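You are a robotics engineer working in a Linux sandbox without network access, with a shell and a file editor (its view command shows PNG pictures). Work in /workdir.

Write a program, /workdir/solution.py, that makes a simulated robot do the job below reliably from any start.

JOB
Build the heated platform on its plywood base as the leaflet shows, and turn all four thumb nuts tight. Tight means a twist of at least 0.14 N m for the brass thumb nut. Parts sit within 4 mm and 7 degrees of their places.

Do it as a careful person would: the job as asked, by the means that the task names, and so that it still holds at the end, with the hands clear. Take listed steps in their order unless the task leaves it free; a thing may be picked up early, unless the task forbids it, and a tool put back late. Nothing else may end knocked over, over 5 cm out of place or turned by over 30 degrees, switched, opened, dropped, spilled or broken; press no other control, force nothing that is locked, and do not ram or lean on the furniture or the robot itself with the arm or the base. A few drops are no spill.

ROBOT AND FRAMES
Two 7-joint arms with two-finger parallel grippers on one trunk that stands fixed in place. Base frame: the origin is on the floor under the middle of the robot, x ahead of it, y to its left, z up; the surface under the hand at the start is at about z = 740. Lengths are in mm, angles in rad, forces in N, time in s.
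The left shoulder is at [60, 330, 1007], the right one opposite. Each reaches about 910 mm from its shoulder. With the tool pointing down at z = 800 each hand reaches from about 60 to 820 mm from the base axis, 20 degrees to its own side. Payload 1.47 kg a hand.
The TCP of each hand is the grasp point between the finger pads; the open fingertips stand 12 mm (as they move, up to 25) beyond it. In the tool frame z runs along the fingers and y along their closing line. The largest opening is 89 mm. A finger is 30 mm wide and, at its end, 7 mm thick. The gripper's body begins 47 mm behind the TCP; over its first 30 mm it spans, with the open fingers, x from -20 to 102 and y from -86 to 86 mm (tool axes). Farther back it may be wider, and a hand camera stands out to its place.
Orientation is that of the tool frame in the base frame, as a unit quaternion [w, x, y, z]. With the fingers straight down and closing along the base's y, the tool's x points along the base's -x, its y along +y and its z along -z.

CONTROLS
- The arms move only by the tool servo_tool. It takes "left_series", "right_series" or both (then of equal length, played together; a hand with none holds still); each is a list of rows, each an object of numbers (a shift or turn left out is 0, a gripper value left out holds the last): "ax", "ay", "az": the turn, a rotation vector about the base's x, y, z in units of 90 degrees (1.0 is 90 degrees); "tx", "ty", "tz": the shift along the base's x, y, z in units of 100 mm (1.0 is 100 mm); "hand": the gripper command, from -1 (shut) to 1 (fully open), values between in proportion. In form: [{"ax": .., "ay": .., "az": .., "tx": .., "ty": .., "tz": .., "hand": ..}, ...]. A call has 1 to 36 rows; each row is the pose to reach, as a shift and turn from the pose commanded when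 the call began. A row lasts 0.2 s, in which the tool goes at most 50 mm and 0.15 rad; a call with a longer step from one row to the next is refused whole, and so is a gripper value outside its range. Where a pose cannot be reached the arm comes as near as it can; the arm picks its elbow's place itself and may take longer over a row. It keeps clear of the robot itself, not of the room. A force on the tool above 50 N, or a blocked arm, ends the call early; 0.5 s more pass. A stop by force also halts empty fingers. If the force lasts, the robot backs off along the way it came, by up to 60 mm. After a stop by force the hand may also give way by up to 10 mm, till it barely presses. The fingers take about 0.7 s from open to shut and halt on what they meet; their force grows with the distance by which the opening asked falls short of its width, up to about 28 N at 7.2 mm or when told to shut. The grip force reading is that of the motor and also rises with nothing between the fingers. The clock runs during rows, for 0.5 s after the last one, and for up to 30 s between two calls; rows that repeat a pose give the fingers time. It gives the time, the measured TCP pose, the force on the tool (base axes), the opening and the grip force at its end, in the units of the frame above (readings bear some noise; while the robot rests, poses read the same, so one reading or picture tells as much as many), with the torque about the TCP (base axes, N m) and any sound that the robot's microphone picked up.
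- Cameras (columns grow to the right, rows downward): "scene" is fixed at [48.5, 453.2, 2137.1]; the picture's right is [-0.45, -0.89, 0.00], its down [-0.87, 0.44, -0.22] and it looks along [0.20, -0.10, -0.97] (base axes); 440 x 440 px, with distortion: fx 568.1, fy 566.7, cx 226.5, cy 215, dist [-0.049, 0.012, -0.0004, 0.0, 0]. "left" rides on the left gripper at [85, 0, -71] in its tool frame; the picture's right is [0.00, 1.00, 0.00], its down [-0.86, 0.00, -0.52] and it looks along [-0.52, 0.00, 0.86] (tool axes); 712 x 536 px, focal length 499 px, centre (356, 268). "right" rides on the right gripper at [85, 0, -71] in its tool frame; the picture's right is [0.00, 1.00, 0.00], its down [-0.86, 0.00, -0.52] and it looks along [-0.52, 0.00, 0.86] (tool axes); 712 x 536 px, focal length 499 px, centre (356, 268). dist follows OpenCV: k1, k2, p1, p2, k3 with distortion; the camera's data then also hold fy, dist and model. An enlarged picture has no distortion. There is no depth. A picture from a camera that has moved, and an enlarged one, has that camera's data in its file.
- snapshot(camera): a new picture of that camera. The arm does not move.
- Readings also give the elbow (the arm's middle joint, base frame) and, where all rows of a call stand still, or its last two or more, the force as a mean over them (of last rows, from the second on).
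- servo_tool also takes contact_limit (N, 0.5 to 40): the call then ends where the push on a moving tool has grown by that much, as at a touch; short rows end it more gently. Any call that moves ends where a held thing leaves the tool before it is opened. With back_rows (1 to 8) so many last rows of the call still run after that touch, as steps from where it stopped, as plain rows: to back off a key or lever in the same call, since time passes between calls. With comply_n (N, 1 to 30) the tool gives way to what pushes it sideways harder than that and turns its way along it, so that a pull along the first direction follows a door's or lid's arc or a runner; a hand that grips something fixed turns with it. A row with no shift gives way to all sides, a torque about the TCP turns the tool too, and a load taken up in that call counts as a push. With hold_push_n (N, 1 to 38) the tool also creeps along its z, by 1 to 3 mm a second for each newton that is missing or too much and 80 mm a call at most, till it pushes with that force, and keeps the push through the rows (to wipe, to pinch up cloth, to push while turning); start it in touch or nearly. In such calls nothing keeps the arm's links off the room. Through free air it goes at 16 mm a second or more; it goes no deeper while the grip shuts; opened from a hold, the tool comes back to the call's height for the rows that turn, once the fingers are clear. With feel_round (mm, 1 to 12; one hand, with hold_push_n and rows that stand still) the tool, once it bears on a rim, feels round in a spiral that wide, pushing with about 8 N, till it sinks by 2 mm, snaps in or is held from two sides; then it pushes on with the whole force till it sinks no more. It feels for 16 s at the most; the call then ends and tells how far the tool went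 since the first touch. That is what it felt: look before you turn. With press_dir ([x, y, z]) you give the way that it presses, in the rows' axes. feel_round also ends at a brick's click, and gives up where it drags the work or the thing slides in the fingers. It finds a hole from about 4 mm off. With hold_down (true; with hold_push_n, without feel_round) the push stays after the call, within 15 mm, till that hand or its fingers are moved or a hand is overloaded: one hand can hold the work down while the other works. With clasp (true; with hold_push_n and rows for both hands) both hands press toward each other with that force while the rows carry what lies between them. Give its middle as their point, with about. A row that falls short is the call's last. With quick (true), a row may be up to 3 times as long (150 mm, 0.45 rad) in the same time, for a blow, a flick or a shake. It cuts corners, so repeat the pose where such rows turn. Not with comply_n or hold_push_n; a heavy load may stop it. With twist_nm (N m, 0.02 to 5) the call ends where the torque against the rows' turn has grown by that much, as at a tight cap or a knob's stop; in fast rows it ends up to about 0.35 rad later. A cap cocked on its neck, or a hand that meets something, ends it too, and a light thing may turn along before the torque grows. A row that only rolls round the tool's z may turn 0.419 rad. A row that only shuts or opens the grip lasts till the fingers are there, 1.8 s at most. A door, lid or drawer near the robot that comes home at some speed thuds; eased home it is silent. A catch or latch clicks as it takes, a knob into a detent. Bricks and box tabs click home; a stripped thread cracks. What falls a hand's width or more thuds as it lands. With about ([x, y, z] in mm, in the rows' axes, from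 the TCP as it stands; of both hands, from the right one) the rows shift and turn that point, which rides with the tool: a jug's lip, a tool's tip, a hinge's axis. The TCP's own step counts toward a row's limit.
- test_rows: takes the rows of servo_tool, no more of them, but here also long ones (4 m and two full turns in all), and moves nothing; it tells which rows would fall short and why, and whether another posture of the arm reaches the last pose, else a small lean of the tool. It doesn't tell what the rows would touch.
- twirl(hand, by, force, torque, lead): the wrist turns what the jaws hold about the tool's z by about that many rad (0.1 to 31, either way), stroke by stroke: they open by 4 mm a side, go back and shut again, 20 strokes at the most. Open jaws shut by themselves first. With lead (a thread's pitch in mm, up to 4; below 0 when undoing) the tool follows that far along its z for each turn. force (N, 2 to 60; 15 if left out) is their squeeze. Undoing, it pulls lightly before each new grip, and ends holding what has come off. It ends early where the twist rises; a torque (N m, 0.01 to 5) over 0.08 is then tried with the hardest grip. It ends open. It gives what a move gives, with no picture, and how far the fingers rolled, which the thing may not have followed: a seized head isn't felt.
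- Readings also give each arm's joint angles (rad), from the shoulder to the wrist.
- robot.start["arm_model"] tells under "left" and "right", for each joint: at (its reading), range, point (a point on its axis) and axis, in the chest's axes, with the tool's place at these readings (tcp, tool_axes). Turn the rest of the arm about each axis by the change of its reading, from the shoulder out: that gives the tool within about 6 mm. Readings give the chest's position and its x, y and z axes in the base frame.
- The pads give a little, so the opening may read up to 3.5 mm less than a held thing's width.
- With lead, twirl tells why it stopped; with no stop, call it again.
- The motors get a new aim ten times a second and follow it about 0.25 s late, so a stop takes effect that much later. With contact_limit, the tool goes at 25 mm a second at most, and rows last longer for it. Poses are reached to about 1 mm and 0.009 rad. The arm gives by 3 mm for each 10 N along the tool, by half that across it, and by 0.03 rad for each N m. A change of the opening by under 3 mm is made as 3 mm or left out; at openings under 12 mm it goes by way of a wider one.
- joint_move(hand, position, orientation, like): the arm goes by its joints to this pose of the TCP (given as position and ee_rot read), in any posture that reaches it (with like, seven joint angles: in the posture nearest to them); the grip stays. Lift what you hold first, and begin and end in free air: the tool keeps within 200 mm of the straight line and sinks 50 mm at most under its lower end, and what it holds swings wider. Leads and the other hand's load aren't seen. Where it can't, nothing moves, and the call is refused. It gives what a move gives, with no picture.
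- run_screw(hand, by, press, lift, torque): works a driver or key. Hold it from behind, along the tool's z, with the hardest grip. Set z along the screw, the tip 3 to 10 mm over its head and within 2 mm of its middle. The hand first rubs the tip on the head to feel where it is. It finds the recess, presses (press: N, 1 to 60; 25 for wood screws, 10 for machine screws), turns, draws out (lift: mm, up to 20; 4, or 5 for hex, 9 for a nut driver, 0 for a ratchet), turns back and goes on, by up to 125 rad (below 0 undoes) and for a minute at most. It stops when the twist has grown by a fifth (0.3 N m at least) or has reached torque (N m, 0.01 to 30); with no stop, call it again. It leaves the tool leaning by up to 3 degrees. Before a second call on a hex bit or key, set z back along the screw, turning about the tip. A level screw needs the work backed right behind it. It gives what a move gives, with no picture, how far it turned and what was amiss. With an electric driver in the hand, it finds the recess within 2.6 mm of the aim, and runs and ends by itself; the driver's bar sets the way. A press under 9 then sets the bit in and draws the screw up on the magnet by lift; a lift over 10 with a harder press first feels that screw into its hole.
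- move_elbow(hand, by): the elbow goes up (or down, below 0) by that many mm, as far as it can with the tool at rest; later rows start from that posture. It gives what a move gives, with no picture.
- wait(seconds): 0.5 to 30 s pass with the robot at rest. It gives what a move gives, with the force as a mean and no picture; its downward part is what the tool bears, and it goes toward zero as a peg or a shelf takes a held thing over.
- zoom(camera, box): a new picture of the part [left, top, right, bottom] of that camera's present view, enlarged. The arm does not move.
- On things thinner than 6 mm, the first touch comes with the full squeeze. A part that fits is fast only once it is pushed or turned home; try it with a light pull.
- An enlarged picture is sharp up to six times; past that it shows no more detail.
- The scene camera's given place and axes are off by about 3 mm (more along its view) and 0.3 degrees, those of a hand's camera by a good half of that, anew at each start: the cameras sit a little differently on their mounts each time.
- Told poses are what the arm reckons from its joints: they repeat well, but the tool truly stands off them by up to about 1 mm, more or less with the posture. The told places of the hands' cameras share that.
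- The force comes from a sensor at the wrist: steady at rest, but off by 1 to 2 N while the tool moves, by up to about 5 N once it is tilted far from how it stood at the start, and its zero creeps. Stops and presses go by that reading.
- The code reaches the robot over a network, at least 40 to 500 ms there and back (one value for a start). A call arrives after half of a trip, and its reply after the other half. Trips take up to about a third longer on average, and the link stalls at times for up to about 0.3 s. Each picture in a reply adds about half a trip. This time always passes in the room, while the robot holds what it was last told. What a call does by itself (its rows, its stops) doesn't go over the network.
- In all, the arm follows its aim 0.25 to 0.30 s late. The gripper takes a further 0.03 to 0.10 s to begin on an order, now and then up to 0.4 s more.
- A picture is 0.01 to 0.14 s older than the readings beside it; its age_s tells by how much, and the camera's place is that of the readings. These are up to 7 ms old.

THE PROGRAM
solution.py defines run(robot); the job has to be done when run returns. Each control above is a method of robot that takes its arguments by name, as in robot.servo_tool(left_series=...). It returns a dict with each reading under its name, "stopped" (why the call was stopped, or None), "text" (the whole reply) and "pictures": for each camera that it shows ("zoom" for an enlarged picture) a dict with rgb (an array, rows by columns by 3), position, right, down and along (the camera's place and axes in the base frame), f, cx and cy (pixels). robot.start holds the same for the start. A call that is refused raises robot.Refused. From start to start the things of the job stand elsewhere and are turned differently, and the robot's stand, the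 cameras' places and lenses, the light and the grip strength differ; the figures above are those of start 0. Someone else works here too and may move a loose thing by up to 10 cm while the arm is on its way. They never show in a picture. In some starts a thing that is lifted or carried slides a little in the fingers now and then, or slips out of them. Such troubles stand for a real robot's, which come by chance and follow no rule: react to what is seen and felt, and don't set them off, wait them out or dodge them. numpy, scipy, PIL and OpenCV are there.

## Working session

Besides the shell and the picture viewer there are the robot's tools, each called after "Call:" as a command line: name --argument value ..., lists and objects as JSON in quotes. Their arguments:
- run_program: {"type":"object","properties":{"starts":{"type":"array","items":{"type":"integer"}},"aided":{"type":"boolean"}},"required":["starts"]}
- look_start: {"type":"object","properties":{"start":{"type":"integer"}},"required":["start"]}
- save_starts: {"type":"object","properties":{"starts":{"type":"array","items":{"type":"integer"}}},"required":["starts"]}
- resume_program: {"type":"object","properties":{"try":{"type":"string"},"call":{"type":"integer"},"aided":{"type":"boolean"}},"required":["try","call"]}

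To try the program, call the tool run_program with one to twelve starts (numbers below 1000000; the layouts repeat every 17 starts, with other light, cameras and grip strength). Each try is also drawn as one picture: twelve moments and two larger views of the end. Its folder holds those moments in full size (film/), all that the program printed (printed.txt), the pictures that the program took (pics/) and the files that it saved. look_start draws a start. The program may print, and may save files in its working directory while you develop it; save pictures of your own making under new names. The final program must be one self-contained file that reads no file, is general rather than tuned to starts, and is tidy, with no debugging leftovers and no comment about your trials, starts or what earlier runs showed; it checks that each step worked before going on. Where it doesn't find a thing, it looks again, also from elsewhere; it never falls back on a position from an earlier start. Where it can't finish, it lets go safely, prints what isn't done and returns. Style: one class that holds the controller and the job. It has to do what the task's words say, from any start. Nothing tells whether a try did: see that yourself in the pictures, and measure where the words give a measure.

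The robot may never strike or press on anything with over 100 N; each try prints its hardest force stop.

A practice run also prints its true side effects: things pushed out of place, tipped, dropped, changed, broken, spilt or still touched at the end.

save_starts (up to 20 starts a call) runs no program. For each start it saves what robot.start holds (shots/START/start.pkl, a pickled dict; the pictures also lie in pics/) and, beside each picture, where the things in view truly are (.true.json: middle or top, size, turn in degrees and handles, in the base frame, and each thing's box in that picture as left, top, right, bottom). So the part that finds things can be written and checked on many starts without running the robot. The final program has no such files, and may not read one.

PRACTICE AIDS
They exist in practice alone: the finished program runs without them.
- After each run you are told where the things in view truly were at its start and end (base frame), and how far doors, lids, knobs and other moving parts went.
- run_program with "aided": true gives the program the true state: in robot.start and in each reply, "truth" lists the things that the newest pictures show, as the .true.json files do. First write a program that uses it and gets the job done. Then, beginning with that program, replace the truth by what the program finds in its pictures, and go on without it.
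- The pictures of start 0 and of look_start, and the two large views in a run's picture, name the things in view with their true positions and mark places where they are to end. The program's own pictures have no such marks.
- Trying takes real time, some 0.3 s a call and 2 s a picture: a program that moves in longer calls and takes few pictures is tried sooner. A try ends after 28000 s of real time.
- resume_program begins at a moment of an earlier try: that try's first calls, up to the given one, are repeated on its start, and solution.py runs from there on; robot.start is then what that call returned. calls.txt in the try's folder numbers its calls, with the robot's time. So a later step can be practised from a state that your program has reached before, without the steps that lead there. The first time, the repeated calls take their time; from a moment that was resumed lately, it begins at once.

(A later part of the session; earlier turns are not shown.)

```bash
cd /workdir; cat src/e_find.py src/e_plan.py
```

```text
# ---------------------------------------------------------------------------------------------------- finding things

LYING = (3, 3, 0.5, 0.004, 0.004, 0.1)       # the spread of a fit for a part that keeps its height and tilt
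LEANING = (4, 4, 6, 0.15, 0.15, 0.15)        # for one that may lean
SEATED = (0.5, 0.5, 1.5, 0.03, 0.03, 0.03)   # and for one in its seat


def reddish(colours):
    return (colours[..., 0] > 1.42 * colours[..., 1] + 3) & (colours[..., 0] > 1.7 * colours[..., 2])


def bluish(colours):
    return (colours[..., 2] > 1.25 * colours[..., 0] + 8) & (colours[..., 1] > colours[..., 0])


def find_mat(view):
    """The pose of the middle of the blue mat's top, and the share of it that shows."""
    xs, ys = np.arange(0, 1100, 10.0), np.arange(-800, 1200, 10.0)
    grid = lattice(xs, ys, [MAT_TOP])
    blue = (shows(view, grid) & bluish(colours_at(view, grid))).reshape(len(xs), len(ys)).astype(np.float32)
    cells, best = lattice(np.arange(-450, 451, 10), np.arange(-450, 451, 10), [0]), []
    for yaw in np.radians(np.arange(-45, 46)):
        beyond = (np.abs(apply(spin(Z, -yaw), cells)[:, :2]) - MAT_HALF).max(1).reshape(91, 91)
        kernel = np.clip(-beyond / 5, -1, 1) * (beyond < 30)
        score = cv2.filter2D(blue, -1, kernel / kernel.clip(0).sum(), borderType=cv2.BORDER_CONSTANT)
        i, j = np.unravel_index(score.argmax(), score.shape)
        best.append((score[i, j], xs[i], ys[j], yaw))
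    share, x, y, yaw = max(best)
    return pose((x, y, MAT_TOP), Z * yaw), share


def shifts_within(reach, step, heights=(0,)):
    return lattice(spaced(-reach, reach, step), spaced(-reach, reach, step), heights)


def turns_within(where, reach, step, about=np.zeros(3), axis=Z):
    """The pose under a range of turns about an axis through one of its points."""
    return [turned_about(where, apply(where, about), axis * angle) for angle in spaced(-reach, reach, step)]


def true_camera(views):
    """How the camera truly sits in the tool's frame, from its views of the open fingers."""
    shape, views = fingers(FULL_OPENING), [seen_from(view, CAMERA) for view in views]
    for view in views:
        view.screens = []
    shifts = shifts_within(4, 1, spaced(-7, 7, 1)) @ CAMERA[:3, :3].T
    guess = search(views[0], shape, [np.eye(4)], shifts, 0.8, ())[0][1]
    where, _ = fit(views, shape, guess, (2, 2, 3, 0.004, 0.004, 0.004), axes=CAMERA, mean=np.eye(4))
    return inv(where) @ CAMERA


def find_leaflet(view, mat):
    """The pose of the leaflet, which stands behind the mat and leans back."""
    guesses = turns_within(mat @ pose((260, 0, TABLE - MAT_TOP)) @ spin(Y, LEAFLET_LEAN), 0.2, 0.02)
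    shifts = lattice(spaced(-90, 90, 6), spaced(-240, 240, 6), [0]) @ mat[:3, :3].T
    return max(search(view, LEAFLET, guesses, shifts, 6, ()), key=lambda f: f[0], default=(0, guesses[10]))[1]


def find_base(view, mat):
    """The rough pose of the plywood base, which lies about the middle of the mat."""
    return search(view, BASE, turns_within(mat @ pose((0, 0, 9)), PI, 0.04), shifts_within(70, 5), 5)[0][1]


def cover(view, solids):
    """A mask of where the solids lie in the picture."""
    mask = np.zeros(view.rgb.shape[:2], np.uint8)
    for shape, where, *_ in solids:
        for corners in corner_sets(shape):
            pixels = np.clip(project(view, apply(where, corners)), -9999, 9999)
            cv2.fillConvexPoly(mask, cv2.convexHull(pixels.astype(np.int32)), 1)
    return mask


def grown(mask, pixels, operation=cv2.MORPH_DILATE):
    return cv2.morphologyEx(mask, operation, cv2.getStructuringElement(cv2.MORPH_ELLIPSE, (2 * int(pixels) + 1,) * 2))


def scale_on_mat(view):
    return scale_at(view, on_plane(view, view.size / 2, MAT_TOP))


def filled(mask):
    """A mask of each blob, without its holes."""
    return [cv2.drawContours(np.zeros_like(mask), [outline], 0, 1, -1)
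            for outline in cv2.findContours(mask, cv2.RETR_EXTERNAL, cv2.CHAIN_APPROX_NONE)[0] if len(outline) > 12]


def outlines(view, solids):
    """A mask of the solids' edges."""
    mask = np.zeros(view.rgb.shape[:2], np.uint8)
    for shape, where in solids:
        for point, way in zip(apply(where, shape.points), 2.5 * shape.tangents @ where[:3, :3].T):
            if (point - view.eye) @ view.camera[:3, 2] > 30:
                cv2.line(mask, *map(tuple, project(view, [point - way, point + way]).astype(int)), 1)
    return mask


def strange_patches(view, solids, board, mat):
    """Masks of the patches near the mat whose edges or colour nothing known explains."""
    scale = scale_on_mat(view)
    blur = max(1.0, round(scale / 2))
    slope = blur * np.sqrt(sum(np.sum(np.square(cv2.Scharr(smoothed(view, blur), cv2.CV_32F, *d) / 16), 2)
                               for d in ((1, 0), (0, 1))))
    bare = grown(cover(view, [(box(*np.outer(MAT_HALF, SIDES), (0, 0)), mat)]), 1.5 * scale, cv2.MORPH_ERODE)
    bare, colours = bare > grown(cover(view, [(BOARD, board)]), 2 * scale), view.rgb.astype(np.float32)
    odd = (slope > 22) | (bare & ~bluish(colours)) | (reddish(colours) & (colours[..., 0] > 130))
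    rows, columns = np.nonzero(odd & (grown(cover(view, [*solids, *view.screens]), 1 + 2.5 * scale) == 0))
    x, y, _ = apply(inv(mat), on_plane(view, np.c_[columns, rows], TABLE)).T
    near = (x > -MAT_HALF[0] - 42) & (x < MAT_HALF[0] + 130) & (np.abs(y) < MAT_HALF[1] + 130)
    busy = np.zeros(odd.shape, np.uint8)
    busy[rows[near], columns[near]] = 1
    rims = grown(outlines(view, [(MAT, mat), (BOARD, board)]), 1 + 2 * scale)
    busy &= 1 - rims | grown(grown(busy & 1 - rims, 0.5 * scale, cv2.MORPH_OPEN), 7 * scale)
    busy = sum(filled(grown(busy, 5 * scale, cv2.MORPH_CLOSE)), np.zeros_like(busy))
    return [patch for patch in filled(grown(busy, 2.7 * scale, cv2.MORPH_OPEN)) if patch.sum() > 40 * scale ** 2]


def patches_on_heater(view, heater, solids):
    """Masks of what hides the heater's red face, apart from its print and the solids."""
    scale = scale_on_mat(view)
    bare = cover(view, [(HEATER_FACE, heater)]) > grown(cover(view, [*solids, *view.screens]), 2 * scale)
    return filled(grown(np.uint8(bare & ~reddish(view.rgb.astype(np.float32))), 3.5 * scale, cv2.MORPH_OPEN))


def on_floor(kind, turn, points=None):
    """The pose of a part that is turned so and touches the floor, with its middle over the origin."""
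    low = apply(turn, kind.points if points is None else points)[:, 2].min()
    return pose(np.r_[-apply(turn, kind.middle)[:2], -low]) @ turn


def ways_to_rest(kind, stand=True):
    """Each way that a part may lie, the usual one first: what shows of it, and its pose on the floor."""
    ways = [(kind.shape, on_floor(kind, rest)) for rest in kind.rests]
    if stand and kind.stand:
        ways.insert(0, (join(kind.shape, kind.stand), on_floor(kind, np.eye(4), extent_of(kind.stand))))
    return ways


def stands_on_axis(kind, where):
    return kind.axis is not None and abs(where[2, :3] @ kind.axis) > 0.9


def settle(views, kind, shape, guess, reach, others):
    """Refines the pose of a part that keeps its height and tilt, and is within reach of the guess."""
    step = max(reach / 4, 0.6)
    swing_reach = 0 if stands_on_axis(kind, guess) else min(1.2 * reach / kind.radius, 0.5)
    found = search(views[0], shape, turns_within(guess, swing_reach, step / kind.radius, kind.middle),
                   shifts_within(reach, step), step, others)
    if not found:
        return guess, 0.0
    return fit(views, shape, found[0][1], LYING, 1.2 * step + 0.5, others)


def weight_of(view, kind, found, others):
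    """How many more edge points a fitted pose explains than chance would."""
    where, share = found
    return len(edges_in(view, kind.shape, where, others)[0]) * (share - 0.4) * (1 if right_colour(view, kind, where, others) else 0.3)


def best_double(view, kind, found, others):
    """Of a fitted pose and those that look much like it, the one that explains the most."""
    where, rivals = found[0], []
    for double in kind.doubles:
        rise = np.diff([apply(p, kind.points)[:, 2].min() for p in (where @ double, where)]) * (abs(where[2, 2]) > 0.99)
        rivals.append(settle([view], kind, kind.shape, shifted(where @ double, rise * Z), 3, others))
    return max([found, *rivals], key=lambda f: weight_of(view, kind, f, others))


def laid(kind, where, eye, height_at):
    """The pose, along the same sight line, in which a part that lies about so would rest on what is under it."""
    for _ in range(3):
        points, middle = apply(where, kind.points[::3]), apply(where, kind.middle)
        levers = np.c_[np.ones(len(points)), (points - middle)[:, :2]]
        rise, slope_x, slope_y = linprog(X, -levers, points[:, 2] - height_at(points), bounds=[(-99, 99), (-0.3, 0.3), (-0.3, 0.3)]).x
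        where = shifted(turned_about(where, middle, (slope_y, -slope_x, 0)), (eye - middle) * rise / (eye - middle)[2])
    return where


def settle_leaning(view, kind, guess, others, height_at):
    """Refines the pose of a part that may lean on something, beginning with the ways in which it could rest there.

    The share that it gives is less than a fit's, as more is free, and less again for a pose in which it would not stay.
    """
    levers = np.array([norm(np.delete(kind.points - kind.middle, k, 1), 1).max() for k in range(3)])
    free = 1 if kind.axis is None else 1 - kind.axis
    turns = np.unique(lattice(*np.outer(np.minimum(0.3, 6 / levers) * free, (-1, 0, 1))), axis=0)
    best, most, step = (guess, 0.0), 0, max(1.0, kind.radius / 45)
    starts = [guess] + [laid(kind, shifted(guess, by), view.eye, height_at) for by in shifts_within(4 * step, 4 * step)]
    guesses = [p for start in starts for p in turns_within(start, 4 / kind.radius, 2 / kind.radius, kind.middle)]
    for reach in (7, 4, 4, 4):
        sight = view.eye - apply(best[0], kind.middle)
        shifts = np.vstack([shifts_within(reach * step, step) + sight * part for part in (-0.025, 0, 0.025)])
        fits = [fit([view], kind.shape, where, LEANING, 2.5 * step, others)
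                for _, where in search(view, kind.shape, guesses, shifts, step, others)[:5]]
        best = best_double(view, kind, max([best, *fits], key=lambda f: weight_of(view, kind, f, others)), others)
        before, most = most, weight_of(view, kind, best, others)
        if most < 1.04 * before:
            break
        guesses = [turned_about(best[0], apply(best[0], kind.middle), best[0][:3, :3] @ turn) for turn in turns]
    where, share = best
    stays = np.abs(apply(laid(kind, where, view.eye, height_at), kind.points) - apply(where, kind.points))[:, 2].max() < 6
    return where, share - (0.05 if stays or kind.axis is not None else 0.12)


def share_shown(view, shape, where, others):
    return shows(view, apply(where, edges_in_sight(shape, apply(inv(where), view.eye))[0]), others).mean()


def core_of(kind, where):
    """Points a little inside the part."""
    return apply(where, kind.middle + 0.85 * (kind.points[::5] - kind.middle))


def right_colour(view, kind, where, others):
    def share_of(tint, points):
        tinted = tint(colours_at(view, points[shows(view, points, others)]))
        return tinted.mean() if len(tinted) else np.nan
    if kind.pale is not None and not share_of(lambda c: reddish(c) | bluish(c), apply(where, kind.pale)) < 0.4:
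        return False
    red = share_of(reddish, core_of(kind, where))
    return red > 0.3 if kind.red else red < 0.8


def likeness(reading, kind, where, share):
    """The share of edges borne out: less for a partly hidden part, none for one off its patch or of the wrong colour."""
    view, core = reading.view, core_of(kind, where)
    shown = share_shown(view, reading.shape, where, reading.others)
    if shown < 0.4 or not right_colour(view, kind, where, reading.others):
        return 0.0
    columns, rows = project(view, core[shows(view, core, reading.others)]).astype(int).T
    return share * shown ** 0.3 * (reading.room[rows, columns].mean() > 0.75)


def readings_of(view, patch, kind, ways, level_at, others):
    """Rough ways to read a patch as a part of this kind."""
    step, scale = max(2.0, kind.radius / 16), scale_on_mat(view)
    red = np.sum(reddish(view.rgb[patch > 0].astype(float)))
    extent = max(cv2.minAreaRect(cv2.findNonZero(patch))[1]) / scale
    if extent < 0.8 * min(kind.radius, 60) or (red if kind.red else patch.sum() - red) < 30 * scale ** 2:
        return []
    pitch, room = max(int(step * scale), 1), grown(patch, 3 * scale)
    cells = np.argwhere(room[::pitch, ::pitch])[:, ::-1] * pitch
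    found = []
    for level, (shape, rest) in itertools.product(np.unique(level_at(on_plane(view, cells, MAT_TOP + 5))), ways):
        places = on_plane(view, cells, level + apply(rest, kind.middle)[2]) * [1, 1, 0]
        places = places[np.any([level_at(places + by) == level for by in shifts_within(0.3 * kind.radius, 99)], 0)]
        if len(places):
            guess = shifted(rest, places.mean(0) + level * Z)
            alike = any(gap(ABOUT_FACE @ rest, rest @ twin)[1] < 0.1 for twin in kind.twins)
            reach = 0 if stands_on_axis(kind, guess) else PI / 2 if alike else PI
            guesses = turns_within(guess, reach, 1.6 * step / kind.radius, kind.middle)
            found += [Record(score=score, view=view, room=room, shape=shape, pose=where, reach=1.3 * step, others=others)
                      for score, where in search(view, shape, guesses, places - places.mean(0), step)[:2]]
    return sorted(found, key=lambda r: -r.score)[:6]


# ---------------------------------------------------------------------------------------------------- planning grasps
# A hold is a frame on a part, with z along the fingers and y along their closing line. The TCP lies in its x-z plane,
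# at a sideways offset and a depth. A crowd is the points of all that a hand must keep clear of, each with a margin.

def spun(kind, where):
    """The pose, and for a round part also its turns about its axis, beginning with one whose x axis lies level."""
    if kind.axis is None:
        return [where]
    level = np.arctan2(-where[2, 0], where[2, :3] @ np.cross(kind.axis, X))
    return [where @ spin(kind.axis, level + k * PI / 12) for k in range(24)]


def equals(kind, where):
    """All the poses in which a part is as good as in this one."""
    return [other for twin in kind.twins for other in spun(kind, where @ twin)]


def quarter_turns(kind, where):
    """How many quarter turns a part lies from upright."""
    return round(np.arccos(np.clip(max(p[2, 2] for p in equals(kind, where)), -1, 1)) / (PI / 2))


def aligned(kind, where, seat):
    """Of the poses that are as good as the seat, the one that is turned least from where."""
    options = [seat @ twin for twin in kind.twins]
    if kind.axis is not None:
        options = [pose(p[:3, 3], turned(where, swing(where[:3, :3] @ kind.axis, p[:3, :3] @ kind.axis))[:3, :3])
                   for p in options]
    return min(options, key=lambda p: gap(where, p)[1])


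def holds_on(kind):
    holds = []
    for place, side, k in itertools.product(kind.grips, SIDES, range(24)):
        if kind.axis is not None and (k if place.axis @ kind.axis else side < 0):
            continue
        across, along = side * place.axis, X if place.axis @ Z else -Z
        frame = pose(place.points.mean(0), np.c_[np.cross(across, along), across, along]) @ spin(Y, k * PI / 12)
        points = apply(inv(frame), place.points[::1 + len(place.points) // 400 * 2])
        count = int((np.abs(points[:, 0]).max() + 10) / 3)
        holds.append(Record(frame=frame, width=place.width, points=points, offsets=3.0 * np.arange(-count, count + 1),
                            middle=apply(inv(frame), kind.middle)))
    return holds


def hand_room(points, margins, width, opening, offsets):
    """For each sideways offset, how deep the hand may go, closing from opening to width, before it meets a point."""
    x, y, z = points[:, 0], np.abs(points[:, 1]), points[:, 2]
    tip, out = max(tip_at(width), tip_at(opening)), opening / 2
    blocks = [(-16.05, 16.05, width / 2, out + 6.84, tip, 4.2), (-7.8, 7.8, width / 2, out + 14.1, tip - 10, 2.4),
              (-11, 11, width / 2, out + 29, tip - 35, 0)]
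    blocks += [(c[0] - h[0] - 4, c[0] + h[0] + 4, 0, h[1] + 4, c[2] + h[2] + 4, 4)
               for c, h in zip(*(values[..., 0].T for values in cells_of(WRIST)[:2]))]
    room = np.full(len(offsets), 99.0)
    for low, high, inner, outer, front, corner in blocks:
        beside = np.maximum(np.maximum(inner - y, y - outer), 0)
        near = (beside <= margins) & (z < front + 10) & (x > low + offsets[0] - 5) & (x < high + offsets[-1] + 5)
        if near.any():
            radius, aside = corner + np.sqrt(margins[near] ** 2 - beside[near] ** 2), x[near] - offsets[:, None]
            bulge = radius ** 2 - np.maximum(np.maximum(low + corner - aside, aside - high + corner), 0) ** 2
            room = np.minimum(room, np.where(bulge < 0, 99, z[near] - front + corner - np.sqrt(np.abs(bulge))).min(1))
    return room


def own_room(kind, hold, opening):
    """How deep the part itself lets the hand go, and no deeper than is of use."""
    points = apply(inv(hold.frame), kind.points)
    points[np.abs(points[:, 1]) < hold.width / 2 + 0.6, 1] = 0
    useful = min(hold.points[:, 2].min() + 16, hold.points[:, 2].max() + 6) - pad_end(hold.width)
    return np.minimum(useful, hand_room(points, np.full(len(points), 1.0), hold.width, opening, hold.offsets))


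def hold_costs(hold, depths):
    """For each sideways offset, how poorly the pads hold the part at that depth."""
    x, z = hold.points[:, 0] - hold.offsets[:, None], hold.points[:, 2]
    bite = np.clip(np.minimum(PAD_HALF - np.abs(x), depths[:, None] + pad_end(hold.width) - z), 0, 5) + 1e-9
    weights = bite / bite.sum(1, keepdims=True)
    mid_x, mid_z = np.sum(weights * x, 1), np.sum(weights * z, 1)
    spread = np.sqrt(np.sum(weights * ((x - mid_x[:, None]) ** 2 + (z - mid_z[:, None]) ** 2), 1)) + 1e-9
    lever = np.abs(hold.middle[0] - hold.offsets - mid_x)
    costs = 5 / bite.max(1) + 4 / np.minimum(spread, 5) + np.abs(mid_x) / 8 + lever / 15
    return np.where((bite.max(1) < 2.5) | (spread < 1), np.inf, costs)


def stances(hold, places, most_tilt, deepest, opening):
    """The ways to have a hand on the hold, with the part in one of the places."""
    found = []
    for place in places:
        frame = place.pose @ hold.frame
        tilt = np.arccos(np.clip(-frame[2, 2], -1, 1))
        if tilt <= most_tilt:
            room = hand_room(apply(inv(frame), place.crowd.points), place.crowd.margins, hold.width, opening, hold.offsets)
            depths = np.minimum(deepest, room)
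            found.append(Record(place=place, frame=frame, depths=depths, costs=hold_costs(hold, depths), joints={},
                                cost=place.cost + 3 * tilt ** 2))
    return [stance for stance in found if np.isfinite(stance.costs).any()]


def best_grasp(kind, picks, goals, most_tilt, play, arms, effort):
    """The best way for one of the arms to take the part from one of the picks to one of the goals, or None.

    play is how much wider than the part the hand opens at each end, and effort rates an arm's two postures.
    """
    options = []
    for hold in holds_on(kind):
        if all(any(-(p.pose[2, :3] @ hold.frame[:3, 2]) >= np.cos(most) for p in places)
               for places, most in ((picks, STEEPEST), (goals, most_tilt))):
            openings = [float(np.clip(hold.width + more, 13, FULL_OPENING)) for more in play]
            deepest = own_room(kind, hold, max(openings))
            ends = stances(hold, goals, most_tilt, deepest, openings[1])
            for start, end in itertools.product(ends and stances(hold, picks, STEEPEST, deepest, openings[0]), ends):
                costs = np.maximum(start.costs, end.costs)
                options.append((costs.min() + start.cost + end.cost, costs.argmin(), hold, start, end, openings))
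    best = Record(cost=np.inf, arm=None)
    for cost, k, hold, start, end, openings in sorted(options, key=lambda o: o[0]):
        if cost >= best.cost:
            break
        tcp = pose((hold.offsets[k], 0, min(start.depths[k], end.depths[k])))
        for arm in arms:
            postures = []
            for stance in (start, end):
                if (arm.side, k) not in stance.joints and all(p is not None for p in postures):
                    stance.joints[arm.side, k] = working_posture(arm.chain, stance.frame @ tcp)
                postures.append(stance.joints.get((arm.side, k)))
            if all(p is not None for p in postures) and cost + effort(arm, *postures) < best.cost:
                best = Record(cost=cost + effort(arm, *postures), arm=arm, pose=start.place.pose, goal=end.place.pose,
                              tool=hold.frame @ tcp, width=hold.width, openings=openings, joints=postures[0], then=None)
    return best if best.arm else None
```

```bash
cd /workdir; cat src/f_arm.py src/g_world.py
```

```text
# ---------------------------------------------------------------------------------------------------------- the job

STATIONS = (-280, 350, 135, -80)   # places along the mat from which it is surveyed
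HANDOVER = (430, 0, 900)           # where a part goes from one hand to the other
FELL_SHORT = "the arm fell short"


class PlatformBuilder:
    """The controller and the job. A step that fails raises RuntimeError, and is then tried afresh."""

    def __init__(self, robot):
        self.robot = robot
        self.readings = dict(robot.start)
        chest = pose(self.readings["chest position"], np.array(self.readings["chest axes"]).T)
        self.arms = []
        for side, outward in (("left", 1), ("right", -1)):
            chain = chain_of(robot.start["arm_model"][side], chest)
            rest = pose((chain.points[0][0] + 200, chain.points[0][1] + 250 * outward, 1000), Z * (PI + outward)) @ DOWN
            self.arms.append(Record(side=side, chain=chain, rest=rest, camera=CAMERA, held=None, failed=[]))
            self.take_aim(self.arms[-1])
        self.mat = self.base = self.leaflet = self.last_seen = None
        self.things, self.stands, self.ghosts = [], [], []
        self.troubles = (RuntimeError, ValueError, robot.Refused)

    # ------------------------------------------------------------------------------------------------------ readings

    def call(self, control, **arguments):
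        reply = getattr(self.robot, control)(**arguments)
        self.readings.update(reply)
        return reply

    def reading(self, arm, name):
        return np.array(self.readings[f"{arm.side}_{name}"], float)

    def tool(self, arm):
        turn = Rotation.from_quat(np.roll(self.reading(arm, "ee_rot"), -1)).as_matrix()
        return pose(self.reading(arm, "position"), turn)

    def opening(self, arm):
        return float(self.reading(arm, "opening"))

    def look(self, arm, points=None):
        """A view from the hand's camera, enlarged to the points if any are given."""
        if points is None:
            reply = self.call("snapshot", camera=arm.side)
        else:
            whole = seen_from(view_of(self.robot.start["pictures"][arm.side]), self.tool(arm) @ arm.camera)
            pixels = np.clip(project(whole, points), 0, whole.size)
            half = np.clip(np.max(np.ptp(pixels, axis=0) / whole.size), 1 / 6, 1) * whole.size / 2
            middle = np.clip((pixels.min(0) + pixels.max(0)) / 2, half, whole.size - half)
            reply = self.call("zoom", camera=arm.side, box=[int(v) for v in np.r_[middle - half, middle + half].round()])
        view, opening = view_of(next(iter(reply["pictures"].values()))), round(self.opening(arm) * 2) / 2
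        view.tool = pose(self.reading(arm, "position"), view.camera[:3, :3] @ CAMERA[:3, :3].T)
        view.screens = [(fingers(opening), view.tool, 0.4), (knuckles(opening), view.tool, 0)]
        return seen_from(view, view.tool @ arm.camera)

    # -------------------------------------------------------------------------------------------------------- motion

    def take_aim(self, arm):
        """After a move that ended by itself, the commanded pose is known only from where the tool stands."""
        arm.aim, arm.doubt = self.tool(arm), 1.0

    def trim_aim(self, arm):
        """Each landing in free air tells a little more about the commanded pose."""
        tool, arm.doubt = self.tool(arm), arm.doubt / (1 + arm.doubt) + 0.02
        arm.aim = turned(shifted(arm.aim, arm.doubt * (tool - arm.aim)[:3, 3]), arm.doubt * turn_between(arm.aim, tool))

    def play(self, arm, poses, width=None, **options):
        """Runs the poses as rows. Gives why the arm stopped early, or None."""
        stopped = None
        while poses and not stopped:
            count = next((k for k, p in enumerate(poses[:36]) if gap(arm.aim, p)[1] > 2.9), 36)
            rows = []
            for p in poses[:count]:
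                steps = np.r_[(p[:3, 3] - arm.aim[:3, 3]) / 100, turn_between(arm.aim, p) / (PI / 2)]
                rows.append(dict(zip(("tx", "ty", "tz", "ax", "ay", "az"), map(float, steps))))
                if width is not None:
                    rows[-1]["hand"] = float(np.clip(2 * width / FULL_OPENING - 1, -1, 1))
            stopped = self.call("servo_tool", **{f"{arm.side}_series": rows}, **options)["stopped"]
            arm.aim, poses = poses[:count][-1], poses[count:]
            stopped = stopped or (None if self.arrived(arm, arm.aim) else FELL_SHORT)
        if stopped:
            self.take_aim(arm)
        self.check_load(arm)
        return stopped

    def check_load(self, arm):
        if arm.held and self.opening(arm) < 2:
            self.forget(arm.held, self.reading(arm, "position"))
            arm.held = None
            raise RuntimeError("it slipped out of the fingers")

    def move(self, arm, *targets, step=45.0, **options):
        """Goes straight from target to target. Gives why the arm stopped early, or None."""
        poses = [arm.aim]
        for target in targets:
            poses += path(poses[-1], target, step)
        return self.play(arm, poses[1:], **options)

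    def grip(self, arm, width):
        self.play(arm, [arm.aim], width)

    def bulk(self, arm):
        """Points round the hand and its load, in the tool's frame."""
        load = [apply(arm.hold, extent_of(arm.held.kind.shape))] if arm.held else []
        return np.vstack([extent_of(fingers(20)), skin(WRIST, 30), *load])

    def raised(self, arm, tool):
        return shifted(tool, Z * max(0, CRUISE - apply(tool, self.bulk(arm))[:, 2].min()))

    def route(self, arm, start, end, roll):
        """Poses across the mat. Near the leaflet, the hand turns over the mat's middle."""
        poses = path(start, end, roll=roll)
        if any(distance(LEAFLET, apply(inv(self.leaflet) @ p, self.bulk(arm))).min() < 25 for p in poses[:-1]):
            middle = apply(self.mat, apply(inv(self.mat), (start + end)[:3, 3] / 2) * [0, 1, 1])
            before, after = pose(middle, start[:3, :3]), pose(middle, end[:3, :3])
            poses = path(start, before) + path(before, after, roll=roll) + path(after, end)
        return [self.raised(arm, p) for p in poses]

    def travel(self, arm, target, width=None):
        """Goes up, across and down to the target."""
        for other in self.arms:
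            if other is not arm and not other.held and target is not arm.rest:
                self.park(other)
        joints = posture(arm.chain, target)
        roll = None if joints is None else roll_by_joints(arm.chain, self.reading(arm, "joint angles"), joints)
        start, end = self.raised(arm, arm.aim), self.raised(arm, target)
        stopped = self.play(arm, path(arm.aim, start) + self.route(arm, start, end, roll) + path(end, target), width)
        if stopped == FELL_SHORT and joints is not None:
            shift, turn = gap(arm.aim, end)
            if shift > 30 or turn > 0.3:
                self.unwind(arm, shifted(end, 70 * Z), joints)
            stopped = self.move(arm, target)
        if stopped:
            raise RuntimeError(f"the {arm.side} hand did not get there")
        self.trim_aim(arm)

    def unwind(self, arm, target, joints):
        """Goes up, and then by the joints, where a straight way has led into a joint's limit."""
        self.move(arm, shifted(self.raised(arm, arm.aim), 70 * Z))
        self.call("joint_move", hand=arm.side, position=target[:3, 3].tolist(), like=joints.tolist(),
                  orientation=np.roll(Rotation.from_matrix(target[:3, :3]).as_quat(), 1).tolist())
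        self.take_aim(arm)

    def arrived(self, arm, target):
        shift, turn = gap(self.tool(arm), target)
        return shift < 6 and turn < 0.06

    def park(self, arm):
        if not self.arrived(arm, arm.rest):
            self.travel(arm, arm.rest)

    def look_down(self, arms, place, headings):
        """Takes a camera, with the fingers wide open, to a place in the mat's frame. Gives the arm, or None."""
        options = []
        for arm, heading, tilt in itertools.product(arms, headings, (0.35, 0.15)):
            tool = pose(turn=self.mat[:3, :3]) @ spin(Z, heading) @ spin(Y, tilt) @ DOWN
            tool = shifted(tool, apply(self.mat, place) - (tool @ CAMERA)[:3, 3])
            joints = posture(arm.chain, tool)
            if joints is not None:
                options.append((self.effort(arm, joints) - 5 * tilt, arm, tool))
        if not options:
            return None
        _, arm, tool = min(options, key=lambda option: option[0])
        self.travel(arm, tool, FULL_OPENING)
        return arm

    def effort(self, arm, *postures):
        """A cost for going through the postures, for being near the joints' limits, and for repeating a failed grasp."""
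        steps = np.abs(np.diff([self.reading(arm, "joint angles"), *postures], axis=0)).max(1).sum()
        room = np.minimum(postures - arm.chain.limits[0], arm.chain.limits[1] - postures)
        stretch = np.maximum(1.1 - np.array(postures)[:, 3], 0).sum()
        repeats = sum(np.abs(joints - postures[0]).max() < 0.12 for joints in arm.failed)
        return (0.15 * steps + np.maximum(0.5 - room, 0).sum() + stretch + repeats ** 2
                + 0.7 * self.arrived(arm, arm.rest))

    # ------------------------------------------------------------------------------------------ what lies on the table

    def solids(self, but=None):
        """All that is known to stand on the table, as (shape, pose, margin for hiding things)."""
        fixed = [(MAT, self.mat), (BASE, self.base), (LEAFLET, self.leaflet), *self.stands]
        held = [but] + [arm.held for arm in self.arms]
        parts = [(thing.kind.shape, thing.pose) for thing in self.things if all(thing is not h for h in held)]
        return [(shape, where, -0.7) for shape, where in fixed + parts]

    def solids_near(self, point, reach, but=None):
        return [solid for solid in self.solids(but) if distance(solid[0], apply(inv(solid[1]), [point]))[0] < reach]

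    def level_at(self, points):
        """The height of the flat thing that a part would lie on at these places."""
        levels = np.full(len(points), TABLE)
        for shape, where, _ in self.solids():
            if any(shape is flat for flat in (MAT, BASE, HEATER.shape)):
                centre, half = shape.boxes[0]
                inside = np.all(np.abs(apply(inv(where), points) - centre)[:, :2] < half[:2], 1)
                levels[inside] = apply(where, centre + half * Z)[2]
        return levels

    def relief(self, kind, where, but=None):
        """A function that gives the height of all that stands round a part."""
        def cell(points):
            return tuple(np.clip((points - where[:3, 3])[:, :2].T / 2.5 + count, 0, 2 * count).astype(int))
        count = int(kind.radius / 2.5) + 25
        heights = np.full((2 * count + 1, 2 * count + 1), TABLE)
        for shape, place, *_ in [(FITTINGS, self.base), (FENCES, self.base), *self.solids(but)[3:]]:
            points = apply(place, skin(shape, 2.0))
            np.maximum.at(heights, cell(points), points[:, 2])
        return lambda points: np.maximum(heights[cell(points)], self.level_at(points))

    def overlap(self, points, but=None):
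        """How deep the points reach into anything."""
        near = self.solids_near(points.mean(0), norm(points - points.mean(0), 1).max(), but)
        return max([-distance(shape, apply(inv(where), points)).min() for shape, where, _ in near], default=-9.0)

    def loose(self, kind=None):
        return [thing for thing in self.things if thing.seat is None and (kind is None or thing.kind is kind)]

    def missing(self, kind):
        return sum(len(seats) for k, seats in STEPS if k is kind) - sum(thing.kind is kind for thing in self.things)

    def note(self, kind, where, score):
        self.things.append(Record(kind=kind, pose=where, seat=None, score=score, failures=0, wound=0))

    def forget(self, thing, near):
        """Drops a part from the map; the search for it will begin near this place."""
        self.things = [other for other in self.things if other is not thing]
        self.last_seen = near

    def measure_base(self, views, others=()):
        """Finds the base anew, by its own edges and those of the parts on it; it has some play between its fences."""
        seated = [thing for thing in self.things if thing.seat is not None]
        work = join(BASE, *(moved(thing.kind.shape, thing.seat[:3, 3]) for thing in seated))
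        level = pose((*self.base[:2, 3], MAT_TOP + 9), Z * np.arctan2(self.base[1, 0], self.base[0, 0]))
        found = search(views[0], work, turns_within(level, 0.04, 0.02), shifts_within(8, 1), 1, others)
        base, share = fit(views, work, found[0][1] if found else level, (3, 3, 1, 0.004, 0.004, 0.02), 2, others, mean=level)
        if share < 0.3:
            raise RuntimeError("the base is not where it was")
        for thing in seated:
            thing.pose = base @ inv(self.base) @ thing.pose
        self.base = base

    # ------------------------------------------------------------------------------------------------- finding parts

    def survey(self):
        """Calibrates both hand cameras, and maps the mat, the leaflet, the base and the parts."""
        self.find_layout()
        views = []
        for arm, stations in zip(self.arms[::-1], (STATIONS[:1], STATIONS[1:])):
            own = [self.look(arm) for y in stations if self.look_down([arm], (10, y, 330), (PI / 2, -PI / 2))]
            if not own:
                self.grip(arm, FULL_OPENING)
                own = [self.look(arm)]
            arm.camera = true_camera(own)
            views += [seen_from(view, view.tool @ arm.camera) for view in own]
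        self.map_out(views)

    def find_layout(self):
        """Finds the mat and the leaflet in the scene camera's picture."""
        view = view_of(self.robot.start["pictures"]["scene"])
        self.mat, share = find_mat(view)
        if share < 0.2:
            view = view_of(self.call("snapshot", camera="scene")["pictures"]["scene"])
            self.mat, share = find_mat(view)
        if share < 0.1:
            raise RuntimeError("the mat is not in sight")
        self.leaflet, self.last_seen = find_leaflet(view, self.mat), self.mat[:3, 3]

    def map_out(self, views):
        level = (0.2, 1e-4, 1e-4)
        self.mat, _ = fit(views, MAT, self.mat, (10, 10, *level, 0.03), 16)
        self.leaflet, _ = fit(views, LEAFLET, self.leaflet, (8, 8, *level, 0.03), 12)
        fits = [fit(views, BASE, find_base(view, self.mat), (5, 5, *level, 0.05), 6) for view in views
                if shows(view, self.mat[None, :3, 3])[0]]
        self.base, share = max(fits, key=lambda f: f[1], default=(None, 0))
        if share < 0.4:
            raise RuntimeError("the plywood base is not in sight")
        for view in views:
            view.screens.append((box((-95, 122), (-76, 90), (0, 0.1)), self.base, 0))
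        for least, ways in ((0.76, 1), (0.8, 9), (0.7, 9)):
            self.find_parts(views, least, ways)

    def patches(self, view):
        """Masks of what is unexplained in a view, the biggest first."""
        solids = [(FITTINGS, self.base), (FENCES, self.base), (CUT_FACES, self.base), (LEAFLET_ROOM, self.leaflet), *self.solids()[3:]]
        found = strange_patches(view, solids, self.base, self.mat)
        for heater in (thing.pose for thing in self.things if thing.kind is HEATER):
            found += patches_on_heater(view, heater, [solid for solid in solids[4:] if solid[1][2, 3] > heater[2, 3] + 2])
        return sorted(found, key=np.sum, reverse=True)

    def find_parts(self, views, least, ways=9):
        """Looks in the views for the parts whose place isn't known, the big ones first."""
        for kind in BIG_FIRST:
            while self.missing(kind) and self.find_some(kind, views, least, ways_to_rest(kind)[:ways]):
                pass

    def find_some(self, kind, views, least, ways):
        rough, fine, wanted = [], [], self.missing(kind)
        for view in views:
            for patch in self.patches(view):
                place = on_plane(view, np.argwhere(patch).mean(0)[::-1], MAT_TOP)
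                rough += readings_of(view, patch, kind, ways, self.level_at, self.solids_near(place, kind.radius + 50))
        for r in sorted(rough, key=lambda r: -r.score):
            sure = [f for f in fine if f.score > 0.88 and self.has_room(kind, f.pose)]
            if (len(sure) < wanted and len(fine) < 10 + 6 * wanted and all(gap(f.pose, r.pose)[0] > 14 for f in sure)
                    and any(likeness(r, kind, r.pose @ turn, 1) for turn in [np.eye(4), *kind.doubles])):
                found = settle([r.view], kind, r.shape, r.pose, r.reach, r.others)
                r.pose, share = found if right_colour(r.view, kind, found[0], r.others) else best_double(r.view, kind, found, r.others)
                r.score = likeness(r, kind, r.pose, share)
                fine.append(r)
        if least < 0.75 and len(views) == 1 and not any(f.score > 0.85 and self.has_room(kind, f.pose) for f in fine):
            for f in sorted(fine, key=lambda f: -f.score)[:3]:
                where, share = settle_leaning(f.view, kind, f.pose, f.others, self.relief(kind, f.pose))
                fine.append(Record(pose=where, shape=kind.shape, score=likeness(f, kind, where, share)))
        for f in sorted(fine, key=lambda f: -f.score):
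            ghost = any(k is kind and gap(where, f.pose)[0] < 8 for k, where in self.ghosts)
            if f.score > (0.85 if ghost else least) and self.missing(kind) and self.has_room(kind, f.pose):
                self.note(kind, f.pose, f.score)
                self.stands += [(kind.stand, f.pose)] * (f.shape is not kind.shape)
        return self.missing(kind) < wanted

    def known(self, kind, where):
        return any(thing.kind is kind and gap(thing.pose, where)[0] < 10 for thing in self.things)

    def has_room(self, kind, where):
        return not self.known(kind, where) and self.overlap(apply(where, kind.points[::2])) < 2.5

    def check_things(self, view):
        """Forgets the loose parts that the view shows to be no longer where they were."""
        for thing in self.loose():
            kind, others = thing.kind, self.solids_near(thing.pose[:3, 3], thing.kind.radius + 50, thing)
            if share_shown(view, kind.shape, thing.pose, others) > 0.8:
                where, share = settle([view], kind, kind.shape, thing.pose, 3, others)
                if share < 0.5 or not right_colour(view, kind, where, others):
                    self.forget(thing, self.last_seen)

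    def check_seat(self, view, kind, seat):
        """A lost part may have ended up in its seat."""
        goal = self.base @ seat
        others = self.solids_near(goal[:3, 3], kind.radius + 60)
        if self.missing(kind) and share_shown(view, kind.shape, goal, others) > 0.35:
            where, share = fit([view], kind.shape, goal, SEATED, 3, others)
            if share > 0.82 and right_colour(view, kind, where, others) and not self.known(kind, where):
                self.note(kind, where, share)

    def search_view(self, arm, least, kind, seat):
        """Takes a view, and an enlarged one of each unexplained patch in it. Gives the places of these patches."""
        view, places = self.look(arm), []
        self.check_things(view)
        self.check_seat(view, kind, seat)
        self.find_parts([view], 0.8)
        for patch in self.patches(view)[:4]:
            if any(map(self.missing, BIG_FIRST)):
                spot = on_plane(view, cv2.convexHull(cv2.findNonZero(patch))[:, 0], MAT_TOP)
                self.find_parts([self.look(arm, np.vstack([spot + by for by in shifts_within(25, 50)]))], least)
                places.append((spot.min(0) + spot.max(0)) / 2)
        return places

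    def hunt(self, kind, seat):
        """Looks for the missing parts: where one was last, along the mat, and over each patch that is unexplained.

        While none of this kind is known, it goes on from other sides and asks for less likeness.
        """
        def done():
            return self.loose(kind) and (count > len(STATIONS) or not any(map(self.missing, BIG_FIRST)))
        x, y, _ = apply(inv(self.mat), self.mat[:3, 3] if self.last_seen is None else self.last_seen)
        self.last_seen, count = None, 0
        tour = [(np.clip(x, -130, 130), y, 300)] + [(10, s, 330) for s in sorted(STATIONS, key=lambda s: abs(s - y))]
        tour += [(side, s, 330) for side in (130, -110) for s in (*STATIONS, -400, 470)]
        for far, near, headings in ((0.74, 0.64, (PI / 2, -PI / 2)), (0.6, 0.5, (0, PI, PI / 4, -PI / 4))):
            visited = []
            for place in tour:
                arm = None if done() else self.look_down(self.arms, place, headings)
                for spot in self.search_view(arm, far, kind, seat)[:2] if arm else []:
                    if not self.loose(kind) and all(norm(spot - other) > 40 for other in visited):
                        visited.append(spot)
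                        arm = self.look_down(self.arms, apply(inv(self.mat), spot) + 250 * Z, headings)
                        if arm:
                            self.search_view(arm, near, kind, seat)
                count += 1
        if not self.loose(kind):
            raise RuntimeError("it is nowhere to be seen")
```

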